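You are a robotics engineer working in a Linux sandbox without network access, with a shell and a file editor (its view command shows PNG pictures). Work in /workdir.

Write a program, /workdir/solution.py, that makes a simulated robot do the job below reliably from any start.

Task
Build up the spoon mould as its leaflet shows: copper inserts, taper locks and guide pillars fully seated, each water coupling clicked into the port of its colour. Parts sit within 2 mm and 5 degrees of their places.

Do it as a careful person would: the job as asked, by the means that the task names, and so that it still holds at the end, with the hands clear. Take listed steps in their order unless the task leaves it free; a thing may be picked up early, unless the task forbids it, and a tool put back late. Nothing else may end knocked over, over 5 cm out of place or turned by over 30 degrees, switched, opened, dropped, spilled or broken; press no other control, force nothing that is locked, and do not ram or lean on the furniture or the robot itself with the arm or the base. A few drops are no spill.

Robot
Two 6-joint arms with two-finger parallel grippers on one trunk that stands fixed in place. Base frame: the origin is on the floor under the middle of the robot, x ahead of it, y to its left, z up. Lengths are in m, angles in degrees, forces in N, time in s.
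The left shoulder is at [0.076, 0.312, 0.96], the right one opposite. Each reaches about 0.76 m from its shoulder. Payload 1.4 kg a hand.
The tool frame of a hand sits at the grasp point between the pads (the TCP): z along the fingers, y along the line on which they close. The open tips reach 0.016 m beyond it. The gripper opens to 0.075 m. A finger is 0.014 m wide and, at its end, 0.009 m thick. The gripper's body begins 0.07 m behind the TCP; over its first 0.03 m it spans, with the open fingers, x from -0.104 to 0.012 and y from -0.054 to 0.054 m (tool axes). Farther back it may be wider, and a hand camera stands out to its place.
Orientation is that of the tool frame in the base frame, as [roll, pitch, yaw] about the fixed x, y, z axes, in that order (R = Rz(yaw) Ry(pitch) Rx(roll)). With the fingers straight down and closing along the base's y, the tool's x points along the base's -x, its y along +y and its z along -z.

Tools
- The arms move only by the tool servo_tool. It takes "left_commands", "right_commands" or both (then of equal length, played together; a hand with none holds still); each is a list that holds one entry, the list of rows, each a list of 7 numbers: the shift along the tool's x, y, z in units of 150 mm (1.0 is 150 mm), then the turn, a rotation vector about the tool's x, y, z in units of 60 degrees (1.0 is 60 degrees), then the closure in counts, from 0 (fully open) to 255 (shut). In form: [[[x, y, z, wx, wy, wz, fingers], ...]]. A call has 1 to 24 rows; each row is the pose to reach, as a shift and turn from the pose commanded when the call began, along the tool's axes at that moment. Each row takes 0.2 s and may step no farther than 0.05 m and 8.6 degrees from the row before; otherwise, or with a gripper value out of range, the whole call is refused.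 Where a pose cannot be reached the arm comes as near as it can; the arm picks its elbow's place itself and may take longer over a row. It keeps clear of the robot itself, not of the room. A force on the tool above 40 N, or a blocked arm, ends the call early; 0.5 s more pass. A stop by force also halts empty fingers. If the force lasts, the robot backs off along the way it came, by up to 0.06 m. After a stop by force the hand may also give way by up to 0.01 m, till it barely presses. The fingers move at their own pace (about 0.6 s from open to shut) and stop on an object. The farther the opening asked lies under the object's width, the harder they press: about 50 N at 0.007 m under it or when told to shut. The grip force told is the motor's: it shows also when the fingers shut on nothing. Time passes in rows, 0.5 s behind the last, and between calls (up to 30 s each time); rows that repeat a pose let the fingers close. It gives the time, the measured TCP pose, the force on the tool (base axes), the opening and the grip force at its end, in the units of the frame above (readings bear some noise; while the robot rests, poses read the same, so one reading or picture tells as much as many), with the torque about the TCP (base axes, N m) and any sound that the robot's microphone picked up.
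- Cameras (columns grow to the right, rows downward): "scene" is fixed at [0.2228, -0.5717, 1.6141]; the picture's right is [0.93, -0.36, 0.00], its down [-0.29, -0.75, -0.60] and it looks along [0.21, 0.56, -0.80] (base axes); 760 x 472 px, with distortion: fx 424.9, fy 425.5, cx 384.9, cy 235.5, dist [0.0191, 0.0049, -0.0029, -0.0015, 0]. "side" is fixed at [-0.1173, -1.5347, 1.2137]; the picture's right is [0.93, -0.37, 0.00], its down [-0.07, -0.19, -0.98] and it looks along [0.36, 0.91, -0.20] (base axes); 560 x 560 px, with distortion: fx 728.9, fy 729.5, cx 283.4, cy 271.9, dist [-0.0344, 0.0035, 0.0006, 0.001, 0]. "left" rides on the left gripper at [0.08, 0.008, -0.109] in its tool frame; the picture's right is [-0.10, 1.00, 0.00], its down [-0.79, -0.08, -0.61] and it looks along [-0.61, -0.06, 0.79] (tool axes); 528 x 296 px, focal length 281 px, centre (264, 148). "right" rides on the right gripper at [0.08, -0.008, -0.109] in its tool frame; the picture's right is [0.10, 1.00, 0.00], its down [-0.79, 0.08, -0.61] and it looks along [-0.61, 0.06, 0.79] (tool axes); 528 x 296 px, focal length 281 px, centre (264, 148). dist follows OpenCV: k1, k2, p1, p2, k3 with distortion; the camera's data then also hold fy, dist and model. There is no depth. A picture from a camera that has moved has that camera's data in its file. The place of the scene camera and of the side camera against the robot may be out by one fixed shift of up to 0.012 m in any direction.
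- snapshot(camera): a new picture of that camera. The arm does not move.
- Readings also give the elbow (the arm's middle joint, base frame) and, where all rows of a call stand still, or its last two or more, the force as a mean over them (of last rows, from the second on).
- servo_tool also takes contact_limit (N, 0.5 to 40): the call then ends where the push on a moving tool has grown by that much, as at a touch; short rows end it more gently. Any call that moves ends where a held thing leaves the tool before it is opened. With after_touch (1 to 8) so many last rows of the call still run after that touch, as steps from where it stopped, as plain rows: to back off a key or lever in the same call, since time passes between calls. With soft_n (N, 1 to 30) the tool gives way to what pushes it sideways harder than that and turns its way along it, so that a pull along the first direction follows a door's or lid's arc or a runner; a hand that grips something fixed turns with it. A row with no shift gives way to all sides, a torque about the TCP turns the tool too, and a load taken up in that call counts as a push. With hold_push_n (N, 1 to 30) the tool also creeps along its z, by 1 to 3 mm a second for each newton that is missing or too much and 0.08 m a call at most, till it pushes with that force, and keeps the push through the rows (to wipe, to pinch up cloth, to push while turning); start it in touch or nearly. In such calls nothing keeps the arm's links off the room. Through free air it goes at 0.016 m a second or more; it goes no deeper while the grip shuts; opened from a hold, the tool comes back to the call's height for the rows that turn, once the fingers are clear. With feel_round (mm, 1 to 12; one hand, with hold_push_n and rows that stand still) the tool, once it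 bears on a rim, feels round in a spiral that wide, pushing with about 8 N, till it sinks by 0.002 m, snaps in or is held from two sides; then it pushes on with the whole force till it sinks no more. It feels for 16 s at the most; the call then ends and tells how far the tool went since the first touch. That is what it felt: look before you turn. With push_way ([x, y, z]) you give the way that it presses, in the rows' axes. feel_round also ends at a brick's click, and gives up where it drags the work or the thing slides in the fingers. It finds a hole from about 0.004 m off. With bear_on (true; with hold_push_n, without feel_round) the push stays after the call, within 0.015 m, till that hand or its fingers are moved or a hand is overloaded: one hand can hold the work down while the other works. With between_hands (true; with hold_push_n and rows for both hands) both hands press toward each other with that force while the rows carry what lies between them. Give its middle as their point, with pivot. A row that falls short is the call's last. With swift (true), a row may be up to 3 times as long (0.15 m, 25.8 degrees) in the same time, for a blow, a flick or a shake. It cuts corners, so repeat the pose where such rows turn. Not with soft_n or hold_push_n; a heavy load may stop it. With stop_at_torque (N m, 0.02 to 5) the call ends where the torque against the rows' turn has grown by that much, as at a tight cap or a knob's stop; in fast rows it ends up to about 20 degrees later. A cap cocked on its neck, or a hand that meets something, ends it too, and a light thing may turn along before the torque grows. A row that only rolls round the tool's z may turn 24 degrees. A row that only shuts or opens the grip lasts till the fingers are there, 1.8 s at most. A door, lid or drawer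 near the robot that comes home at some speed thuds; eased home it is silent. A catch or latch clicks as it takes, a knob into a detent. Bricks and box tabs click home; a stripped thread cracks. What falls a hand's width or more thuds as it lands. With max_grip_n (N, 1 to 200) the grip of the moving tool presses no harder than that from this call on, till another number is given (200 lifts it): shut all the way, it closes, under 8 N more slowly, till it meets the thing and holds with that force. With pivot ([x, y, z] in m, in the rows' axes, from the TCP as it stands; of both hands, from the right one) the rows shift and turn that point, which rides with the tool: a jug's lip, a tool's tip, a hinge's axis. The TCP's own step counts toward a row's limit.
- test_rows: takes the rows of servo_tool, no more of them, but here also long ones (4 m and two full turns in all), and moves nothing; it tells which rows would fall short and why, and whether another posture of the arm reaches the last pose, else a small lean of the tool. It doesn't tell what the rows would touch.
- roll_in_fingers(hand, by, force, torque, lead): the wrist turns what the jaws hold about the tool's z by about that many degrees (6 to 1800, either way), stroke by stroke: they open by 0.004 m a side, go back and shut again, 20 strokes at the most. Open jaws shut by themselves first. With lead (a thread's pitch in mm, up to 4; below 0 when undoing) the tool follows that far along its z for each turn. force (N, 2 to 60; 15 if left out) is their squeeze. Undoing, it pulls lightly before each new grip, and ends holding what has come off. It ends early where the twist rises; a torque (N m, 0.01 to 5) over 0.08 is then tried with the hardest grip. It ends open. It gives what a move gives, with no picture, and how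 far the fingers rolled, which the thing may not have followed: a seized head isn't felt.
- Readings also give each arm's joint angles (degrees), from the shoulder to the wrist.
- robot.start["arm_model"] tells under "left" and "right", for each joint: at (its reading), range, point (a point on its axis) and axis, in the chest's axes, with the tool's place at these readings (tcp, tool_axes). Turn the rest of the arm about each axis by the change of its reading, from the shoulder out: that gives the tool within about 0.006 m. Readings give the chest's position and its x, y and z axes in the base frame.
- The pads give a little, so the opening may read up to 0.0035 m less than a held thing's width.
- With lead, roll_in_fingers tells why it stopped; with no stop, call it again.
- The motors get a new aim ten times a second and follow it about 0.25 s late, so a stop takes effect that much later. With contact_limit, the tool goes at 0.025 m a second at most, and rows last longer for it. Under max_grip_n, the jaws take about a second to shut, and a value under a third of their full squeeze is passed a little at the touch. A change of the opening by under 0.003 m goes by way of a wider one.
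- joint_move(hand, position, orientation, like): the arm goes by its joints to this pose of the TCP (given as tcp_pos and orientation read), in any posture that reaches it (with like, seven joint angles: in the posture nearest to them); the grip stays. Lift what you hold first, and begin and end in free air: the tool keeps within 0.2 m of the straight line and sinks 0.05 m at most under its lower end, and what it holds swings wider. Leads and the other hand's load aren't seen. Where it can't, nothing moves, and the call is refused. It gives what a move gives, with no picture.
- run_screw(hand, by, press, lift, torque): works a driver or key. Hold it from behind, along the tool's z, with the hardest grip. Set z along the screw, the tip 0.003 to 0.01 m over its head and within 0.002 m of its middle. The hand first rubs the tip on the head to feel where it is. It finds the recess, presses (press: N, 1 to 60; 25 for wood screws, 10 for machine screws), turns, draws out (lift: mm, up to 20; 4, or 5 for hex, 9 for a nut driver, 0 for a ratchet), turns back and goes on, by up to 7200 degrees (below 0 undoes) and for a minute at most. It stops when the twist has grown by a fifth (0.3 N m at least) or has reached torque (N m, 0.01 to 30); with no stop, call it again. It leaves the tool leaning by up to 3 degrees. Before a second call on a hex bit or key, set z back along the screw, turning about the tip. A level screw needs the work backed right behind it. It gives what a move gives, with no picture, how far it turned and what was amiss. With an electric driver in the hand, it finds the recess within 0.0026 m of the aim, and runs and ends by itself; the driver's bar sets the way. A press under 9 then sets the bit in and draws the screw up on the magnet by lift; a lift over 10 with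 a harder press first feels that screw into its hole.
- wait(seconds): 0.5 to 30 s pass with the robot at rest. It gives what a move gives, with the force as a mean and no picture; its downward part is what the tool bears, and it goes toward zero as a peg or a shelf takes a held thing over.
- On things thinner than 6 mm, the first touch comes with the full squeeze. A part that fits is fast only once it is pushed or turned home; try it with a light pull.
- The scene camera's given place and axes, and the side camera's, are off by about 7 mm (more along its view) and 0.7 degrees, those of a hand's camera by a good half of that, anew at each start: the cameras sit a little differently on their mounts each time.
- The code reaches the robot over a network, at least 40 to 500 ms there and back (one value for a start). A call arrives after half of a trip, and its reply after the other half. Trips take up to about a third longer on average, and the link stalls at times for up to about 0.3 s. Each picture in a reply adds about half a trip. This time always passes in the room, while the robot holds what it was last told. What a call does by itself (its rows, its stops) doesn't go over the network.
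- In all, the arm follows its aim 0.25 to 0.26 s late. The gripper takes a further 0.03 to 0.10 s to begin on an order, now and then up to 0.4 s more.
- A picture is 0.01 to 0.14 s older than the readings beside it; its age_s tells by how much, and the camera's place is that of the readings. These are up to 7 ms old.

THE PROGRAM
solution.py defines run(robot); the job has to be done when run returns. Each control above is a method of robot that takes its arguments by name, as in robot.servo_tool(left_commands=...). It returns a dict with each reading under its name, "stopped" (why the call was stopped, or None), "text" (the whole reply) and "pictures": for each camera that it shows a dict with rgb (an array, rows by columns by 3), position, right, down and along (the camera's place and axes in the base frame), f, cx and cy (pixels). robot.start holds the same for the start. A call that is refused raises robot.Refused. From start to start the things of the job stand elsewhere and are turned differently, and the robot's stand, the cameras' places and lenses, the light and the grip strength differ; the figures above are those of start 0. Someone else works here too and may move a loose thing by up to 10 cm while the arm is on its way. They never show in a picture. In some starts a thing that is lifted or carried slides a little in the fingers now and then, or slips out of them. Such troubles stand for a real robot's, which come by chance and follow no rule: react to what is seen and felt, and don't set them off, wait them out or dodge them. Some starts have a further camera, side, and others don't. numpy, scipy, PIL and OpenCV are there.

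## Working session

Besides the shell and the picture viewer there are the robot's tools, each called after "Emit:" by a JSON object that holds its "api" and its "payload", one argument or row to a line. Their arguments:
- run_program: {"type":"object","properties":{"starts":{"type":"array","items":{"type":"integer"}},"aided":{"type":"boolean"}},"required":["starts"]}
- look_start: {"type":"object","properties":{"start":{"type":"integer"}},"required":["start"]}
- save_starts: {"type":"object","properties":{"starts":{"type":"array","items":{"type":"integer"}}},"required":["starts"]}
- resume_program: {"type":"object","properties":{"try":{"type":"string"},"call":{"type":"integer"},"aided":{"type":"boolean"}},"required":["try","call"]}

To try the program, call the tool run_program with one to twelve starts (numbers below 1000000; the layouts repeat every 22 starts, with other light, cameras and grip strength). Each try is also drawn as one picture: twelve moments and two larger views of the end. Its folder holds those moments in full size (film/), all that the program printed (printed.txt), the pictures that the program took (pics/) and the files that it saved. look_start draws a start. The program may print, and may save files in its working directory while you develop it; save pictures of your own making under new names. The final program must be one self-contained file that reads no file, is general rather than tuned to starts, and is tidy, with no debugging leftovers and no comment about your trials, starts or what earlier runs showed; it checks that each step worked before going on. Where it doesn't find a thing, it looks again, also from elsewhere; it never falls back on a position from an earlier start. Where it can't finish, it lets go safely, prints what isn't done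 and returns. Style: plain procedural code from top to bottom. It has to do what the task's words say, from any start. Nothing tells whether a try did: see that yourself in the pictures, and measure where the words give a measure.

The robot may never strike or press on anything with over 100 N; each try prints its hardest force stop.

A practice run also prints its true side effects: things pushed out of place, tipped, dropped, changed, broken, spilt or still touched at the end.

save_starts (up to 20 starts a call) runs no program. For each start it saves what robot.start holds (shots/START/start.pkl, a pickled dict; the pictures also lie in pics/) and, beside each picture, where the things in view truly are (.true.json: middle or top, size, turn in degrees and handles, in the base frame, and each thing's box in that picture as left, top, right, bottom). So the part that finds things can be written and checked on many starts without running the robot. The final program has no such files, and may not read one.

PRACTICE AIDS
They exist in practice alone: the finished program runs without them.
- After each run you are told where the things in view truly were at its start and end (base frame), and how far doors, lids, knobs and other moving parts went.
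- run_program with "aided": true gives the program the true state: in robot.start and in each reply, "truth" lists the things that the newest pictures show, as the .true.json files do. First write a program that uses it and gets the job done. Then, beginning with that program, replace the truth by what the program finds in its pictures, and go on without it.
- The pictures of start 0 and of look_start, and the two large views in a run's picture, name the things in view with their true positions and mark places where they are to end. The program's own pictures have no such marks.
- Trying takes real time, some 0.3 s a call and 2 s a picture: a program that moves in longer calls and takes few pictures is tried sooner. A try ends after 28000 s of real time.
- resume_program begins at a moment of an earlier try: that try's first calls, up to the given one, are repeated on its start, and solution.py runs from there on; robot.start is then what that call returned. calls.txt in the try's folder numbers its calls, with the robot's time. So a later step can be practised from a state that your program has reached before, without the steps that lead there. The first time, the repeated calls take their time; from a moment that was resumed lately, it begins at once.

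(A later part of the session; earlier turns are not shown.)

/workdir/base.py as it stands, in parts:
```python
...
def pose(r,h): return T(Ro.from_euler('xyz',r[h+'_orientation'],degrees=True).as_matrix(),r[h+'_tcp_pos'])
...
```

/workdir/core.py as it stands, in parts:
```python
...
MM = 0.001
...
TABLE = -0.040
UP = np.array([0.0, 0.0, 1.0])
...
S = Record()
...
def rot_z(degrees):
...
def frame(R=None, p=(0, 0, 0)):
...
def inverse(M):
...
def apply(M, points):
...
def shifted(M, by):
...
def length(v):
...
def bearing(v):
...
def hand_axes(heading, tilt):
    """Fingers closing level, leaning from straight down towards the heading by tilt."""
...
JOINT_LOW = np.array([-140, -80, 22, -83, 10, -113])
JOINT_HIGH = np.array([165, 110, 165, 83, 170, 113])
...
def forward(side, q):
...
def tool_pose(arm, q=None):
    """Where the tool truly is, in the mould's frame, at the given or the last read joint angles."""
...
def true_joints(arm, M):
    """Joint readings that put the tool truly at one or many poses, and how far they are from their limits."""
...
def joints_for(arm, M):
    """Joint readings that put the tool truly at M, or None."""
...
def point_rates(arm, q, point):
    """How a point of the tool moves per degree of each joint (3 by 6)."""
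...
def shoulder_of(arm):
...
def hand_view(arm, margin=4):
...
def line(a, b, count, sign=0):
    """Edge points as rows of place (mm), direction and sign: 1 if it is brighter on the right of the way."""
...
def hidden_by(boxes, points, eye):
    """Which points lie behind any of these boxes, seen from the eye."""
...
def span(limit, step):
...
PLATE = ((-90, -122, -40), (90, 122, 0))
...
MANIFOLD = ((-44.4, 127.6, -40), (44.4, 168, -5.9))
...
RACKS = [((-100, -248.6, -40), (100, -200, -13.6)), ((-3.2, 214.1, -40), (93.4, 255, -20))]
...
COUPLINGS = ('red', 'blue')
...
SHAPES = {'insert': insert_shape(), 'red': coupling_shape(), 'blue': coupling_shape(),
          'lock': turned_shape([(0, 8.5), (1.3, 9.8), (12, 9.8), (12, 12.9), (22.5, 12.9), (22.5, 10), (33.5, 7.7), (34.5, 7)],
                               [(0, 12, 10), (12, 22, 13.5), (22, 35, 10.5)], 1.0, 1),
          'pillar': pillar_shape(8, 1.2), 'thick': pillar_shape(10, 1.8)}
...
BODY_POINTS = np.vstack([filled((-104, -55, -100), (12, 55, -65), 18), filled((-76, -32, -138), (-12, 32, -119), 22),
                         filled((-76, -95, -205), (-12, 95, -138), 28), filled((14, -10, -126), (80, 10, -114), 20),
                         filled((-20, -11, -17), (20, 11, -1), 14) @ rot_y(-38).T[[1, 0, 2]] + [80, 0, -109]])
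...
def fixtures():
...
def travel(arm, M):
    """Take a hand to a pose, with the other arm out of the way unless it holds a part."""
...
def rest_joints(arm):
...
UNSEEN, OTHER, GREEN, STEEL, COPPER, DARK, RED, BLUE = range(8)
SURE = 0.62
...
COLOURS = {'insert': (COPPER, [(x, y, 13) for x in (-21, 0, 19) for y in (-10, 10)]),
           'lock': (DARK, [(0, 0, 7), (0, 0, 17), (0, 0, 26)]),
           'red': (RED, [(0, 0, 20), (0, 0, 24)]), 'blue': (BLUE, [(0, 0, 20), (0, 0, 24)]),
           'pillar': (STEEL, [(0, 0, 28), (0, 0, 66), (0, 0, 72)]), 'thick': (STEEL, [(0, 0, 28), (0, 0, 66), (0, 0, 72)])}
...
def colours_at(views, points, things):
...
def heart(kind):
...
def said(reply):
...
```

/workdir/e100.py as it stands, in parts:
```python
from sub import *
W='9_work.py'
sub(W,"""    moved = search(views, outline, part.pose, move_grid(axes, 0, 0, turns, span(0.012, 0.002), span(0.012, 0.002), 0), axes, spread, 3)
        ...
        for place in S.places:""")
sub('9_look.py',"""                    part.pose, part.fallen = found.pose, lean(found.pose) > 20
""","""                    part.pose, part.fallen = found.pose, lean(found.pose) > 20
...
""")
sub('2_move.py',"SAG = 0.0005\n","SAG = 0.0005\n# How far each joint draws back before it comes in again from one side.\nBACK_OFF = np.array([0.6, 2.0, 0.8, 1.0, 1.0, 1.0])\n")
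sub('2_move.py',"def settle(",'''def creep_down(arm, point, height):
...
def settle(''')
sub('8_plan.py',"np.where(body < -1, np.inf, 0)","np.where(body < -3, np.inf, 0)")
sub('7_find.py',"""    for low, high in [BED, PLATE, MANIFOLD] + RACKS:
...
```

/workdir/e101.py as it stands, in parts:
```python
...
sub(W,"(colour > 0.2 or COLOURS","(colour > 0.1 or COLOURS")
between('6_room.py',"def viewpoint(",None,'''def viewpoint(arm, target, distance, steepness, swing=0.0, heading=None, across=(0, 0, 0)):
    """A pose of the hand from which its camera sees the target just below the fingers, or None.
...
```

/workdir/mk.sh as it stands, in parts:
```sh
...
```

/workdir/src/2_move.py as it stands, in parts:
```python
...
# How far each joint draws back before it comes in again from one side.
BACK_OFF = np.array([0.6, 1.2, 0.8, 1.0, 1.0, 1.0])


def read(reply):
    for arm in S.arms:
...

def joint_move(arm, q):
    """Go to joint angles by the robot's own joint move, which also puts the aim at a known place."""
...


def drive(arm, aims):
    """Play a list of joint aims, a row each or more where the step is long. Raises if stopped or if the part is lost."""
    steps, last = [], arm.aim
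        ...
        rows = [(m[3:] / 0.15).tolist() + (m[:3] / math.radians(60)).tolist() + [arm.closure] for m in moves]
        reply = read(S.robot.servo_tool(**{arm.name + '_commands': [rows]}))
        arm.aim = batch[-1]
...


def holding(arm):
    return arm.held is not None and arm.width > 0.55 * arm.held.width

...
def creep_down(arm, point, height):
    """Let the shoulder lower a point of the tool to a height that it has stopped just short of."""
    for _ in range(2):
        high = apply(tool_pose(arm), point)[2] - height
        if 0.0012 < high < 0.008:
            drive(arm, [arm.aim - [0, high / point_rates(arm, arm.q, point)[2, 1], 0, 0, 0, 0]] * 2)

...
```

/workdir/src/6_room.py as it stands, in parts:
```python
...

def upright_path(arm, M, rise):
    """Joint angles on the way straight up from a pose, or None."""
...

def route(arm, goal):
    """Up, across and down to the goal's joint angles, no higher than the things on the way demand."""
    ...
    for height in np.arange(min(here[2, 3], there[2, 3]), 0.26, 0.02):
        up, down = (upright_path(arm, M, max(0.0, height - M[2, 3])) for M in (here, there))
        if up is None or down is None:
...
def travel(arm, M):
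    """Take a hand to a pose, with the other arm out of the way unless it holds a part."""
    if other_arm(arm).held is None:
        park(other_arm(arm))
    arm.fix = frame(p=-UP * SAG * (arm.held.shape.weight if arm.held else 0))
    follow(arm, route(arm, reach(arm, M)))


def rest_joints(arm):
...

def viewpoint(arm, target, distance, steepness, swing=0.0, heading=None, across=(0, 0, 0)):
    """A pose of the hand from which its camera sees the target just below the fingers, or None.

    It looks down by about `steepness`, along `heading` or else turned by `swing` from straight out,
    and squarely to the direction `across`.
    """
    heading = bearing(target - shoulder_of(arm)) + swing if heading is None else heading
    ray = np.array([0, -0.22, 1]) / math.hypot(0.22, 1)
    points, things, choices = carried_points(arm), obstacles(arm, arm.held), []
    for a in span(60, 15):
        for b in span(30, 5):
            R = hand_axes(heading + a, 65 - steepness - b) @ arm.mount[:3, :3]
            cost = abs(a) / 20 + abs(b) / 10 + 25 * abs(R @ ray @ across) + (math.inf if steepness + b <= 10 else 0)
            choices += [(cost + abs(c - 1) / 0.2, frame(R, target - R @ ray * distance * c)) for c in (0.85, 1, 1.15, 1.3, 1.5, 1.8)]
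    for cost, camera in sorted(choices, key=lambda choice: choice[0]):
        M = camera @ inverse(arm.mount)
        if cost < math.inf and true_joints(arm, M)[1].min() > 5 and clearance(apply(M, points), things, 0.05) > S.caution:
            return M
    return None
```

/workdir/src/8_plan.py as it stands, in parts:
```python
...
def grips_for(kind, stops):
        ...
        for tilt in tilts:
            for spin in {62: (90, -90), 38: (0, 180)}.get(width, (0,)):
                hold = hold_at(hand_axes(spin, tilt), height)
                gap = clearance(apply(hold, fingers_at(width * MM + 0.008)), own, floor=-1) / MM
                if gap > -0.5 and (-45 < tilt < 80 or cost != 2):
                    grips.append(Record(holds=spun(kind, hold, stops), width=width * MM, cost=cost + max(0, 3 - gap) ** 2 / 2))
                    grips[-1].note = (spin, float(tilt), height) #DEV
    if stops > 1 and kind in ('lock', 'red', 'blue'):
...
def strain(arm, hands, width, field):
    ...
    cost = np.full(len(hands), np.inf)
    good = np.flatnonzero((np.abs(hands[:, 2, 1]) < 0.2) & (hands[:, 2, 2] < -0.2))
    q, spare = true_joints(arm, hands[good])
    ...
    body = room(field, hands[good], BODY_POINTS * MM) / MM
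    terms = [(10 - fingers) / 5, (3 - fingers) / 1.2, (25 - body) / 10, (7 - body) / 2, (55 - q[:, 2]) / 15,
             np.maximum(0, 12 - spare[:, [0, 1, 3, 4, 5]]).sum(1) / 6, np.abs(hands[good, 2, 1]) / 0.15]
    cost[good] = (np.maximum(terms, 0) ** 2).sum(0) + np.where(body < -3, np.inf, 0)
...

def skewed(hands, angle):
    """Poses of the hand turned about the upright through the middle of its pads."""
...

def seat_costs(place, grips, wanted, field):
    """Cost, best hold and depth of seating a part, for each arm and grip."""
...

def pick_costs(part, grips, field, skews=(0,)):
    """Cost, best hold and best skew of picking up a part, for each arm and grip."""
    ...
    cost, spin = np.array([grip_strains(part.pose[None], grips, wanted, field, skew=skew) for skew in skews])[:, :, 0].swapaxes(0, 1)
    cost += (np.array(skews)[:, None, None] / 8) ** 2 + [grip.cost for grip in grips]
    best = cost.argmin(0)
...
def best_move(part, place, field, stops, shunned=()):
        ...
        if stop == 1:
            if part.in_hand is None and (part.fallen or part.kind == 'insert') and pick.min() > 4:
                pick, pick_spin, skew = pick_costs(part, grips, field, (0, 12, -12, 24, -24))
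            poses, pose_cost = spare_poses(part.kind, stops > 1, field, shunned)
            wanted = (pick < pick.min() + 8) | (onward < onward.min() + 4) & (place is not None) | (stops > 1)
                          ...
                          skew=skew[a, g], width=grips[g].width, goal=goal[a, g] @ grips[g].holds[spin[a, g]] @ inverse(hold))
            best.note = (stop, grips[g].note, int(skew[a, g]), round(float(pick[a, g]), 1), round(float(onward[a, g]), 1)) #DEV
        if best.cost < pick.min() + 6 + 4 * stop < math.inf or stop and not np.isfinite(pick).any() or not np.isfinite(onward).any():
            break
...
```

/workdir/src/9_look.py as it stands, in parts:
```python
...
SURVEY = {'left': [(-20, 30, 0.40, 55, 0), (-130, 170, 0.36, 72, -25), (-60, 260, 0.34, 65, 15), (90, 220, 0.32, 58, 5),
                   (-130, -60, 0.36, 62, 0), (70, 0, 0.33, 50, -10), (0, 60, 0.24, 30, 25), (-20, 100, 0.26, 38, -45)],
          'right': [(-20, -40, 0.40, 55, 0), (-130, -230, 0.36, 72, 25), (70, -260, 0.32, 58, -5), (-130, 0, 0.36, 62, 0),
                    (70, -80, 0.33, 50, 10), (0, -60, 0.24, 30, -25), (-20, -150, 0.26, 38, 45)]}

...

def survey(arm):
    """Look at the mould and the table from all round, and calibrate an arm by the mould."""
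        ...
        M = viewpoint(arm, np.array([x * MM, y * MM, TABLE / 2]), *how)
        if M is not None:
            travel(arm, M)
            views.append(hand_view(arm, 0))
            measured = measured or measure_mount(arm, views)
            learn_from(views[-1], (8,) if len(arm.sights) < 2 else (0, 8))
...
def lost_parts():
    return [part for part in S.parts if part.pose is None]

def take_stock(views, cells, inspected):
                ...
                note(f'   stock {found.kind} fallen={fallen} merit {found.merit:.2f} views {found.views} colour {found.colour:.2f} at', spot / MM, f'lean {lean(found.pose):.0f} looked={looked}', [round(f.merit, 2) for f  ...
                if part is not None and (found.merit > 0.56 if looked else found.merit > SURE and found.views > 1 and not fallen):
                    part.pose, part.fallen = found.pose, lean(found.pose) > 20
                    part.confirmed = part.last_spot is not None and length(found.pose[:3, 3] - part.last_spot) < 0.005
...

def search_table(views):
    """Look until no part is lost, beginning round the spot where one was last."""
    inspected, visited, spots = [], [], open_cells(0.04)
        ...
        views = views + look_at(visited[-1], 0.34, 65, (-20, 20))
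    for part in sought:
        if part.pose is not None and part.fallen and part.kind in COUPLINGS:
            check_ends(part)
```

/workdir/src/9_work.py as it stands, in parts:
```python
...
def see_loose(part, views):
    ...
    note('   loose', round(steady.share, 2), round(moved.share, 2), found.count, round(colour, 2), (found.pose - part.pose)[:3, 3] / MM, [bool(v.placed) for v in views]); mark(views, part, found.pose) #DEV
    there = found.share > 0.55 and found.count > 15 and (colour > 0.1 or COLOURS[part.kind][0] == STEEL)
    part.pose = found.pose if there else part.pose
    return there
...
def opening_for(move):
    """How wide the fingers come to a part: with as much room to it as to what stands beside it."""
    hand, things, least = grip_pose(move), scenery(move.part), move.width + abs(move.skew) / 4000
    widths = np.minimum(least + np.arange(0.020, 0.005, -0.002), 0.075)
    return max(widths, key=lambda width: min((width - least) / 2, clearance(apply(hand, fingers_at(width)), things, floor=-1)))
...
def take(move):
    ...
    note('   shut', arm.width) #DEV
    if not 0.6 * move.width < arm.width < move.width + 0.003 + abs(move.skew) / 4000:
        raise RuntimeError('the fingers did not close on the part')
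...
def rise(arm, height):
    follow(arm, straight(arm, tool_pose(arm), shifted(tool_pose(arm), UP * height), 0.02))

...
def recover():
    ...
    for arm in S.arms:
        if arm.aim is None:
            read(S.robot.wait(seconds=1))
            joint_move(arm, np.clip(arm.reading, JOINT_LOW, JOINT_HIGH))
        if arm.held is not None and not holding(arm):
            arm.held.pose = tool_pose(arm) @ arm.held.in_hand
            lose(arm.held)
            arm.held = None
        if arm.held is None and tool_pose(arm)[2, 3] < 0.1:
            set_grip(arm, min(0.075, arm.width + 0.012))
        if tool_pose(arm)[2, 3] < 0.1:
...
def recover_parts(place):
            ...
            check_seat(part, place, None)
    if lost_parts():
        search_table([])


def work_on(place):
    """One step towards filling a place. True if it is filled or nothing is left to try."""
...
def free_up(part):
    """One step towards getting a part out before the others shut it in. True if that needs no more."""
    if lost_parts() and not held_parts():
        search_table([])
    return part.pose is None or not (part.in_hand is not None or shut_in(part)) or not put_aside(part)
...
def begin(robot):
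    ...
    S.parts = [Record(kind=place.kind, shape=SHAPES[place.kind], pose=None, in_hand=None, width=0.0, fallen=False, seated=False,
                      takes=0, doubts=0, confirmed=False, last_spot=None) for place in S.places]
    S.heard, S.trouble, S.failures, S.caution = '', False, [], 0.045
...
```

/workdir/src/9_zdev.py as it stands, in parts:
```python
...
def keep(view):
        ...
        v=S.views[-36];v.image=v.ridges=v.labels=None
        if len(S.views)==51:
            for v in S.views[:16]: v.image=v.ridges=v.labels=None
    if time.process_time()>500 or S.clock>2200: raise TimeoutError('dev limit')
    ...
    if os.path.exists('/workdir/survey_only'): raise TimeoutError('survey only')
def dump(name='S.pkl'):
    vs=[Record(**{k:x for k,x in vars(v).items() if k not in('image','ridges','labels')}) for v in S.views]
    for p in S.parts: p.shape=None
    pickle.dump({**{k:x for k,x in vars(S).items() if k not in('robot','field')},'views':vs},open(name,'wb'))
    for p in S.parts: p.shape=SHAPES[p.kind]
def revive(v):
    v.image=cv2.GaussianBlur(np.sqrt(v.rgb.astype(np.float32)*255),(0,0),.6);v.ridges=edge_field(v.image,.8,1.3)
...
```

```bash
cd /workdir && cp -r src bak/src_run026 && cat sub.py && cat > e102.py <<'E'
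from sub import *
# ---- aims stay in step with the robot
between('2_move.py','def joint_move(arm, q):','def drive(arm, aims):','''def check_move(arm, reply, aim):
    """Take in the reply to a move. Raises if it was cut short, which leaves the arm's aim unknown."""
    read(reply)
    S.heard += ' '.join(line for line in reply['text'].splitlines() if line.startswith('heard'))
    S.log.append(('drive', arm.name, aim, arm.reading, reply[arm.name + '_ft_force'], reply['time_s'], reply['stopped'])); said(reply) #DEV
    arm.aim = None if reply['stopped'] or 'out of reach' in reply['text'] else aim
    if arm.aim is None:
        raise RuntimeError(f'the {arm.name} arm was stopped: ' + (reply['stopped'] or 'out of reach'))
    if arm.held is not None and not holding(arm):
        raise RuntimeError(f'the part has left the {arm.name} hand')


def joint_move(arm, q):
    """Go to joint angles by the robot's own joint move, which also puts the aim at a known place."""
    M = forward(arm.side, q)
    angles = Rotation.from_matrix(M[:3, :3]).as_euler('xyz', degrees=True)
    reply = S.robot.joint_move(hand=arm.name, position=M[:3, 3].tolist(), orientation=angles.tolist(),
                               like=np.insert(q, 2, 0).tolist())
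    check_move(arm, reply, q)


''')
between('2_move.py',"        reply = read(S.robot.servo_tool(","def holding(arm):","""        check_move(arm, S.robot.servo_tool(**{arm.name + '_commands': [rows]}), batch[-1])


""")
sub('2_move.py','a row each or more where the step is long. Raises if stopped or if the part is lost.','a row each or more where the step is long.')
sub('2_move.py','''    for _ in range(2):
        high = apply(tool_pose(arm), point)[2] - height
        if 0.0012 < high < 0.008:
            drive(arm, [arm.aim - [0, high / point_rates(arm, arm.q, point)[2, 1], 0, 0, 0, 0]] * 2)''','''    for _ in range(3):
        high = apply(tool_pose(arm), point)[2] - height
        if 0.0012 < high < 0.015:
            drive(arm, [arm.aim - [0, min(high, 0.006) / point_rates(arm, arm.q, point)[2, 1], 0, 0, 0, 0]] * 2)''')
sub('2_move.py','''BACK_OFF = np.array([0.6, 1.2, 0.8, 1.0, 1.0, 1.0])
''','''BACK_OFF = np.array([0.6, 1.2, 0.8, 1.0, 1.0, 1.0])
# With the elbow straighter than this the arm is hard to steer, and friction reads as a large force.
EASY_ELBOW = 42
''')
between('6_room.py','def upright_path(arm, M, rise):','def route(arm, goal):','''def upright_path(arm, q, rise):
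    """Joint angles on the way up from these, drawing in where the elbow would else get too straight; or None."""
    M, path = tool_pose(arm, q), []
    inward = rot_z(bearing(shoulder_of(arm) - M[:3, 3]))[:, 0]
    for height in np.linspace(0, rise, 1 + math.ceil(rise / 0.025))[1:]:
        choices = (reach_near(arm, shifted(M, UP * height + inward * draw)) for draw in np.arange(0, 0.07, 0.003))
        path.append(next((one for one in choices if one is not None and one[2] > min(EASY_ELBOW, q[2] + 100 * height)), None))
    return None if any(one is None for one in path) else path


''')
sub('6_room.py',"up, down = (upright_path(arm, M, max(0.0, height - M[2, 3])) for M in (here, there))","up, down = (upright_path(arm, q, max(0.0, height - M[2, 3])) for q, M in ((arm.q, here), (goal, there)))")
sub('6_room.py','''    follow(arm, route(arm, reach(arm, M)))
''','''    follow(arm, route(arm, reach(arm, M)))
    joint_move(arm, arm.aim)
''')
sub('6_room.py','''    """Take a hand to a pose, with the other arm out of the way unless it holds a part."""''','''    """Take a hand to a pose, with the other arm out of the way unless it holds a part.

    Rows count from the robot's own aim, which may creep; the closing joint move pins it down again.
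    """''')
s=open('src/6_room.py').read();s=s[:s.index('def viewpoint(')]+'''def viewpoint(arm, target, distance, steepness, swing=0.0, heading=None, across=(0, 0, 0)):
    """A pose of the hand from which its camera sees the target clear of the fingers, or None.

    It looks down by about `steepness`, along `heading` or else turned by `swing` from straight out,
    and squarely to the direction `across`.
    """
    heading = bearing(target - shoulder_of(arm)) + swing if heading is None else heading
    grid = np.meshgrid(heading + span(90, 15), np.arange(-40, 66, 5), span(90, 30), span(0.45, 0.45), (0.85, 1, 1.15, 1.3, 1.5, 1.8))
    headings, tilts, rolls, asides, scales = (x.ravel() for x in grid)
    hands = np.tile(np.eye(4), (len(tilts), 1, 1))
    hands[:, :3, :3] = Rotation.from_euler('ZYZ', np.c_[headings, 180 - tilts, rolls], degrees=True).as_matrix()
    rays = np.einsum('nij,nj->ni', (hands @ arm.mount)[:, :3, :3], np.c_[asides, -0.22 + 0 * asides, 1 + 0 * asides])
    rays /= length(rays)[:, None]
    eyes = target - rays * distance * scales[:, None]
    hands[:, :3, 3] = eyes - (hands @ arm.mount)[:, :3, 3]
    slopes, turns = np.degrees(np.arcsin(-rays[:, 2])), np.degrees(np.arctan2(*(rays @ rot_z(heading))[:, 1::-1].T))
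    cost = np.abs(turns) * math.cos(math.radians(steepness)) / 14 + np.abs(slopes - steepness) / 10 + np.abs(scales - 1) / 0.2
    cost += np.abs(rolls) / 45 + np.abs(asides) / 0.35 + 25 * np.abs(rays @ across)
    cost += 5 * hidden_by([PLATE, MANIFOLD] + RACKS, eyes / MM, target / MM)
    q, spare = true_joints(arm, hands)
    possible = np.flatnonzero((spare.min(1) > 5) & (q[:, 2] > EASY_ELBOW) & (slopes > 10))
    points, things = carried_points(arm), obstacles(arm, arm.held)
    for M in hands[possible[np.argsort(cost[possible])[:400]]]:
        if clearance(apply(M, points), things, 0.05) > S.caution:
            return M
    return None


''';open('src/6_room.py','w').write(s)
# ---- far parts
between('8_plan.py','def skewed(hands, angle):','def seat_costs(','''def skewed(hands, skew):
    """Poses of the hand turned about the middle of its pads: round the upright, then round its heading.

    Shutting the fingers turns the part to suit them.
    """
    turned = frame(rot_z(skew[0])) @ hands
    cants = Rotation.from_rotvec(np.cross(turned[..., :3, 1], UP).reshape(-1, 3) * skew[1], degrees=True).as_matrix()
    turned[..., :3, :3] = cants.reshape(turned[..., :3, :3].shape) @ turned[..., :3, :3]
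    return shifted(turned, (hands - turned)[..., :3, :] @ np.r_[GRIP_POINT, 1])


def grip_strains(poses, grips, wanted, field, every=1, skew=(0, 0)):
    """Strain and best hold for each pose of a part, arm and wanted grip, of every so many holds."""
    cost = np.full((len(poses), 2, len(grips)), np.inf)
    spin = np.zeros(cost.shape, int)
    for g, grip in enumerate(grips):
        hands, width = poses[:, None] @ grip.holds[::every], min(0.075, grip.width + 0.010 + length(skew) / 6000)
        level = np.abs(hands[..., 2, 1]) < 0.2
        hands = skewed(hands[level], skew) if any(skew) and level.any() else hands[level]
        for a in np.flatnonzero(wanted[:, g]):
            each = np.full(level.shape, np.inf)
            each[level] = strain(S.arms[a], hands, width, field)
            cost[:, a, g], spin[:, a, g] = each.min(1), every * each.argmin(1)
    return cost, spin


''')
sub('8_plan.py',"good = np.flatnonzero((np.abs(hands[:, 2, 1]) < 0.2) & (hands[:, 2, 2] < -0.2))","good = np.flatnonzero(hands[:, 2, 2] < -0.2)")
sub('8_plan.py',"(55 - q[:, 2]) / 15,\n","(55 - q[:, 2]) / 15, (EASY_ELBOW - q[:, 2]) / 4,\n")
sub('8_plan.py',"def pick_costs(part, grips, field, skews=(0,)):","def pick_costs(part, grips, field, skews=((0, 0),)):")
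sub('8_plan.py',"cost += (np.array(skews)[:, None, None] / 8) ** 2 +","cost += (length(skews)[:, None, None] / 8) ** 2 +")
sub('8_plan.py','''            if part.in_hand is None and (part.fallen or part.kind == 'insert') and pick.min() > 4:
                pick, pick_spin, skew = pick_costs(part, grips, field, (0, 12, -12, 24, -24))
''','''            if part.in_hand is None and pick.min() > 4:
                skews = [(angle, 0) for angle in span(24, 12)] if part.fallen or part.kind == 'insert' else [(0, angle) for angle in span(18, 9)]
                pick, pick_spin, skew = pick_costs(part, grips, field, skews)
''')
sub('8_plan.py',"int(skew[a, g])","skew[a, g].tolist()")
sub('8_plan.py','''            for spin in {62: (90, -90), 38: (0, 180)}.get(width, (0,)):
                hold = hold_at(hand_axes(spin, tilt), height)
''','''            ways = [(spin, 0) for spin in {62: (90, -90), 38: (0, 180)}.get(width, (0,))]
            for spin, short in ways + [(0, 4)] * (stops == 1 and kind != 'insert' and tilt > 52):
                hold = shifted(hold_at(hand_axes(spin, tilt), height), [-short * MM, 0, 0])
''')
sub('8_plan.py',"cost=cost + max(0, 3 - gap) ** 2 / 2","cost=cost + short + max(0, 3 - gap) ** 2 / 2")
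sub('8_plan.py',"note = (spin, float(tilt), height)","note = (spin + short, float(tilt), height)")
sub('9_work.py',"move.width + abs(move.skew) / 4000\n","move.width + length(move.skew) / 4000\n")
sub('9_work.py',"0.003 + abs(move.skew) / 4000","0.003 + length(move.skew) / 4000")
sub('9_work.py',"    follow(arm, straight(arm, tool_pose(arm), shifted(tool_pose(arm), UP * height), 0.02))","    follow(arm, upright_path(arm, arm.q, height) or [arm.q])")
sub('9_work.py',"""    there = found.share > 0.55 and found.count > 15 and (colour > 0.1 or COLOURS[part.kind][0] == STEEL)
""","""    plain = COLOURS[part.kind][0] == STEEL or not colours_at(views, apply(found.pose, heart(part.kind))[None], scenery(part)).any()
    there = found.share > 0.55 and found.count > 15 and (colour > 0.1 or plain and found.share > 0.65 - 0.1 * (part.kind not in COUPLINGS))
""")
sub('9_work.py',"""        if arm.aim is None:
            read(S.robot.wait(seconds=1))
            joint_move(arm, np.clip(arm.reading, JOINT_LOW, JOINT_HIGH))
        if arm.held is not None and not holding(arm):
            arm.held.pose = tool_pose(arm) @ arm.held.in_hand
            lose(arm.held)
            arm.held = None
""","""        if arm.aim is None:
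            read(S.robot.wait(seconds=1))
        if arm.held is not None and not holding(arm):
            arm.held.pose = tool_pose(arm) @ arm.held.in_hand
            lose(arm.held)
            arm.held = None
        if arm.aim is None:
            joint_move(arm, np.clip(arm.reading, JOINT_LOW, JOINT_HIGH))
""")
sub('9_look.py',"(0, 60, 0.24, 30, 25), (-20, 100, 0.26, 38, -45)]","(110, 70, 0.26, 70, -20), (0, 60, 0.24, 30, 25), (-20, 100, 0.26, 38, -45)]")
sub('9_look.py',"(70, -80, 0.33, 50, 10), (0","(70, -80, 0.33, 50, 10), (110, -70, 0.26, 70, 20), (0")
E
python e102.py && ./mk.sh && python chk.py | tail -4; ls v/surv*.pkl | wc -l
cat > t63.py <<'E'
from ld import *
for n in (4,16,15,18,0):
    world(n);S.caution=.045
    print(n,(inverse(S.base)[:3,3]*1000).round())
    for arm in S.arms:
        o=[]
        for x,y,*how in SURVEY[arm.name]:
            t=time.process_time();T=np.array([x*MM,y*MM,TABLE/2]);M=viewpoint(arm,T,*how)
            if M is None: o.append('None');continue
            c=(M@arm.mount);d=T-c[:3,3];q=joints_for(arm,M)
            o.append(f'{length(d):.2f}/{-bearing([length(d[:2]),d[2]]):.0f}/{bearing(d)-bearing(T-shoulder_of(arm)):.0f}/r{np.degrees(np.arcsin(M[2,1])):.0f}/x{(c[:3,:3].T@d)[0]/length(d):.1f}')
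        print(' ',*o,f'{time.process_time()-t:.2f}s')
E
python t63.py
```

```text
def sub(f,a,b):
    f='/workdir/src/'+f; s=open(f).read(); assert s.count(a)==1,(f,a[:60],s.count(a)); open(f,'w').write(s.replace(a,b))
def between(f,a,b,new):
    s=open('src/'+f).read();i=s.index(a);j=s.index(b,i) if b else len(s);open('src/'+f,'w').write(s[:i]+new+s[j:])
unused local eye finger_outline
unused local k true_parts
unused local None run
unused {'true_parts', 'sys', 'restore'}
22
4 [578.  38. 780.]
  0.40/55/-4/r0/x0.0 0.36/65/-31/r0/x0.0 0.34/65/9/r0/x0.0 0.32/50/1/r0/x0.0 0.36/60/-5/r0/x0.0 0.33/45/-13/r0/x0.0 0.26/69/-26/r0/x0.4 0.31/30/22/r-0/x0.0 0.26/40/-48/r-0/x0.0 0.14s
  0.40/50/4/r0/x-0.0 0.36/65/31/r-0/x-0.0 0.32/50/-1/r0/x-0.0 0.36/55/4/r0/x-0.0 0.33/45/13/r0/x-0.0 0.34/65/-9/r0/x-0.4 0.28/30/-22/r0/x-0.0 0.26/40/48/r0/x0.0 0.12s
16 [528.  90. 780.]
  0.40/55/-4/r0/x0.0 0.36/65/-30/r0/x0.0 0.34/65/10/r-0/x0.0 0.32/55/1/r0/x0.0 0.36/60/-5/r0/x0.0 0.33/50/-14/r-0/x-0.0 0.26/69/-26/r-0/x0.4 0.28/30/22/r0/x0.0 0.26/40/-48/r-0/x0.0 0.12s
  0.40/49/4/r0/x-0.0 0.31/69/32/r-0/x-0.0 0.32/54/-1/r0/x-0.0 0.36/54/4/r0/x-0.0 0.33/44/14/r-0/x-0.0 0.34/66/-9/r0/x-0.4 0.28/29/-22/r0/x-0.0 0.26/39/48/r0/x-0.0 0.13s
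15 [ 444. -169.  780.]
  0.40/50/-4/r0/x0.0 0.36/60/-30/r0/x0.0 0.34/55/11/r0/x0.0 0.32/35/2/r0/x0.0 0.36/60/-5/r0/x0.0 0.33/40/-13/r0/x0.0 0.26/50/-31/r35/x0.0 0.28/30/22/r0/x0.0 0.30/40/-48/r0/x0.0 0.14s
  0.40/55/19/r0/x-0.0 0.36/71/70/r-13/x0.4 0.32/70/-13/r0/x-0.0 0.36/60/5/r0/x-0.0 0.33/50/14/r-0/x-0.0 0.26/65/25/r0/x-0.0 0.24/40/-22/r0/x-0.0 0.26/37/48/r0/x0.4 0.15s
18 [575.  51. 780.]
  0.40/55/-4/r0/x0.0 0.36/65/-31/r0/x0.0 0.34/65/9/r0/x0.0 0.32/50/1/r0/x0.0 0.36/60/-5/r0/x0.0 0.33/45/-14/r0/x0.0 0.26/69/-26/r0/x0.4 0.28/30/22/r0/x0.0 0.26/40/-48/r0/x0.0 0.12s
  0.40/50/4/r0/x-0.0 0.36/60/30/r0/x-0.0 0.32/50/-1/r0/x-0.0 0.36/55/4/r0/x-0.0 0.33/40/13/r0/x-0.0 0.26/60/35/r-50/x0.4 0.28/30/-22/r0/x-0.0 0.26/40/48/r-0/x-0.0 0.12s
0 [588.  47. 780.]
  0.40/55/-4/r0/x0.0 0.36/65/-31/r0/x0.0 0.34/65/9/r0/x0.0 0.32/50/1/r0/x0.0 0.36/60/-5/r0/x0.0 0.33/45/-13/r0/x0.0 0.26/69/-26/r0/x0.4 0.28/30/22/r0/x0.0 0.26/40/-48/r-0/x0.0 0.12s
  0.40/50/4/r0/x-0.0 0.31/70/32/r0/x-0.0 0.32/50/-1/r0/x-0.0 0.36/55/4/r-0/x-0.0 0.33/45/13/r0/x-0.0 0.26/37/23/r-14/x-0.0 0.24/35/-22/r0/x-0.0 0.26/40/48/r0/x-0.0 0.14s
```

```bash
cd /workdir && (python t40.py "[15,18,4]" > /tmp/a.txt 2>&1 &) ; python t40.py "[16,11,7]" 2>&1 | tail -5; sleep 5; cat /tmp/a.txt
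```

```text
    grips = grips_for(part.kind, stops_for(part))
  File "/workdir/core.py", line 1253, in grips_for
    for spin, short in ways + [(0, 4)] * (stops == 1 and kind != 'insert' and tilt > 52):
                              ~~~~~~~~~^~~~~~~~~~~~~~~~~~~~~~~~~~~~~~~~~~~~~~~~~~~~~~~~~
TypeError: can't multiply sequence by non-int of type 'numpy.bool'
Traceback (most recent call last):
  File "/workdir/t40.py", line 9, in <module>
    if shut_in(p): show(best_move(p,None,field_without(p),stops_for(p)),'EARLY:')
       ~~~~~~~^^^
  File "/workdir/core.py", line 1426, in shut_in
    grips = grips_for(part.kind, stops_for(part))
  File "/workdir/core.py", line 1253, in grips_for
    for spin, short in ways + [(0, 4)] * (stops == 1 and kind != 'insert' and tilt > 52):
                              ~~~~~~~~~^~~~~~~~~~~~~~~~~~~~~~~~~~~~~~~~~~~~~~~~~~~~~~~~~
TypeError: can't multiply sequence by non-int of type 'numpy.bool'
```

```bash
cd /workdir && python - <<'E'
from sub import *
sub('8_plan.py','''            for spin, short in ways + [(0, 4)] * (stops == 1 and kind != 'insert' and tilt > 52):
''','''            ways += [(0, 4)] if stops == 1 and kind != 'insert' and tilt > 52 else []
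            for spin, short in ways:
''')
E
./mk.sh; (python t40.py "[15,18,4]" > /tmp/a.txt 2>&1 &) ; python t40.py "[16,11,7]" 2>&1 | tail -5; sleep 5; cat /tmp/a.txt
```

```text
16 26s (10s) iL0 iL1 iL0 iR4> iL0 lL1 lL1 rL5 bL3 pL1 pR1 pR10[ 138 -336](0,(0,42.5,70),[0,0],9.1,0.7)f2b19 tR0
11 35s (6s) iL1 iR1 iL0 iR0 lL1 lL1 rL2 bL24>[ 10 177](1,'ends',[-12,0],12.3,11.5)f3b21 bL4 pL0 pR0 pR1 tR0
7 13s (5s) iL1 iR1 iL0 iR0 lL1 lL1 rL2 bL6[ 28 178](0,(0,-35.0,23.5),[0,0],1.4,4.5)f4b30 pL0 pR3 pL5 tR1
15 26s (10s) iR0 iR0 iR1 iL2 lL2 lR50[148 272](0,(4,65.0,34),[0,0],48.5,1.1)f6b-1 rR3 bL6 pR0 pR0 pR0 tR0
18 18s (8s) iL1 iL2 iL0 iL0 lL1 lL11[215 252](0,(0,60.0,31),[0,0],10.5,1.0)f13b10 rL2 bL2 pL4 pR1 pR1 tR0
4 14s (4s) iL2 iL2 iR1 iR1 lL1 lL1 rL5 bL2 pL0 pR1 pL0 tR0
```

```bash
cd /workdir && cat > t64.py <<'E'
from ld import *
for f,n in (('runs/026_start147/S1.pkl',15),('runs/026_start150/S1.pkl',18)):
    core.restore(f,False);S.field=distance_field(fixtures());S.failures=[]
    part=max((p for p in S.parts if p.kind=='lock'),key=lambda p:p.pose[0,3])
    for a in S.arms: a.fix=np.eye(4);a.q=rest_joints(a)
    field=field_without(part);grips=grips_for('lock',1)
    for c in (-27,-18,-9,0,9,18):
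        pick,spin,skew=pick_costs(part,grips,field,[(0,c)]);a,g=np.unravel_index(pick.argmin(),pick.shape)
        if np.isfinite(pick[a,g]):
            H=skewed(part.pose@grips[g].holds[spin[a,g]],(0,c));print(n,c,round(pick[a,g],1),grips[g].note,true_joints(S.arms[a],H)[0],'body',clearance(apply(H,BODY_POINTS*MM),scenery(part))*1000)
    m=best_move(part,S.places[5],field,1);print(m.cost,m.note)
E
python t64.py
```

```text
15 -27 52.7 (0, 60.0, 34) [ 18.97  87.3   27.96   5.92  86.47 -31.63] body 3.901480519746636
15 -18 43.0 (4, 62.5, 34) [ 18.65  85.14  32.06   3.55  87.92 -20.53] body 1.4873422396433356
15 -9 51.1 (4, 62.5, 31) [ 16.92  88.27  24.96   8.79  82.4  -13.45] body 0.23075806103350915
15 0 58.7 (4, 65.0, 34) [15.05 87.62 27.11  5.61 76.39 -5.91] body -2.160176157738669
59.89222038367519 (0, (4, 65.0, 34), [0, 0], 58.7, 1.2)
18 -27 37.0 (0, 50.0, 31) [-2.2  81.54 33.26  4.63 89.25 32.07] body 6.773737889440619
18 -18 32.1 (4, 52.5, 34) [-1.37 80.44 33.74  5.68 89.9  21.2 ] body 6.967817246621309
18 -9 20.9 (4, 60.0, 31) [-5.4  82.32 33.92  0.23 67.6  -4.09] body 6.458696079206377
18 0 10.0 (0, 60.0, 31) [ -3.46  80.47  37.56  -2.37  73.69 -10.66] body 9.324920476959226
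18 9 15.1 (0, 60.0, 31) [ -3.27  79.62  39.7   -3.74  71.75 -22.06] body 6.45670127553008
18 18 24.6 (0, 60.0, 34) [ -4.9   81.03  36.86  -1.03  61.51 -38.43] body 7.175438714899833
11.039594508608628 (0, (0, 60.0, 31), [0, 0], 10.0, 1.0)
```

```bash
cd /workdir && python - <<'E'
from sub import *
sub('8_plan.py',"        if best.cost < pick.min() + 6 + 4 * stop < math.inf or stop","        if best.cost < min(pick.min(), 10) + 6 + 4 * stop or stop")
sub('9_look.py',"    return [part for part in S.parts if part.pose is None]","    return sorted((part for part in S.parts if part.pose is None), key=lambda part: part.searches)")
sub('9_look.py',"""                if part is not None and (found.merit > 0.56 if looked else found.merit > SURE and found.views > 1 and not fallen):
""","""                enough = (0.6 if fallen else 0.53) if looked else math.inf if fallen or found.views < 2 else SURE
                if part is not None and found.merit > enough:
""")
sub('9_look.py',"""    for part in sought:
        if part.pose""","""    for part in sought:
        part.searches = part.searches + 1 if part.pose is None else 0
        if part.pose""")
sub('9_work.py',"""    if lost_parts():
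        search_table([])


def work_on""","""    if any(not part.searches or part.kind == place.kind for part in lost_parts()):
        search_table([])


def work_on""")
sub('9_work.py',"    if lost_parts() and not held_parts():\n        search_table([])","    if part.pose is None and not part.searches and not held_parts():\n        search_table([])")
sub('9_work.py',"takes=0, doubts=0,","takes=0, doubts=0, searches=0,")
sub('9_look.py',"""        if M is not None:
            travel(arm, M)
            views.append(hand_view(arm, 0))
""","""        if M is not None and repeat(arrive, 2, arm, M):
            views.append(hand_view(arm, 0))
""")
sub('9_look.py',"""def survey(arm):""","""def arrive(arm, M):
    travel(arm, M)
    return True


def survey(arm):""")
sub('9_look.py',"""        if M is not None:
            travel(arm, M)
            views.append(placed_view(arm, subject))""","""        if M is not None and repeat(arrive, 2, arm, M):
            views.append(placed_view(arm, subject))""")
sub('9_work.py',"    search_table(views)\n    S.caution","    attempt(search_table, views)\n    S.caution")
sub('9_zdev.py',"""def dump(name='S.pkl'):
    vs=[Record(**{k:x for k,x in vars(v).items() if k not in('image','ridges','labels')}) for v in S.views]""","""def dump(name='S.pkl'):
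    vs=[Record(**{k:(cv2.imencode('.jpg',x,[1,97,cv2.IMWRITE_JPEG_SAMPLING_FACTOR,cv2.IMWRITE_JPEG_SAMPLING_FACTOR_444])[1] if k=='rgb' and name=='S.pkl' else cv2.imencode('.png',x)[1] if k=='free' else x) for k,x in vars(v).items() if k not in('image','ridges','labels')}) for v in S.views]""")
sub('9_zdev.py',"""    for p in S.parts: p.shape=SHAPES[p.kind]
    for v in S.views if live""","""    for p in S.parts: p.shape=SHAPES[p.kind];p.searches=getattr(p,'searches',0)
    for v in S.views:
        if v.rgb.ndim<3: v.rgb=cv2.imdecode(v.rgb,1)
        if v.free.ndim<2 or v.free.shape[1]==1: v.free=cv2.imdecode(v.free,0)
    for v in S.views if live""")
sub('9_zdev.py',"if len(S.views)==51:\n            for v in S.views[:16]","if len(S.views)==51:\n            for v in S.views[:18]")
E
./mk.sh; python chk.py | tail -3; python t64.py | grep -v body
```

```text
unused local k true_parts
unused local None run
unused {'sys', 'true_parts', 'restore'}
51.239177951322006 (1, (4, 62.5, 34), [0, -18], 43.0, 8.2)
11.039594508608628 (0, (0, 60.0, 31), [0, 0], 10.0, 1.0)
```

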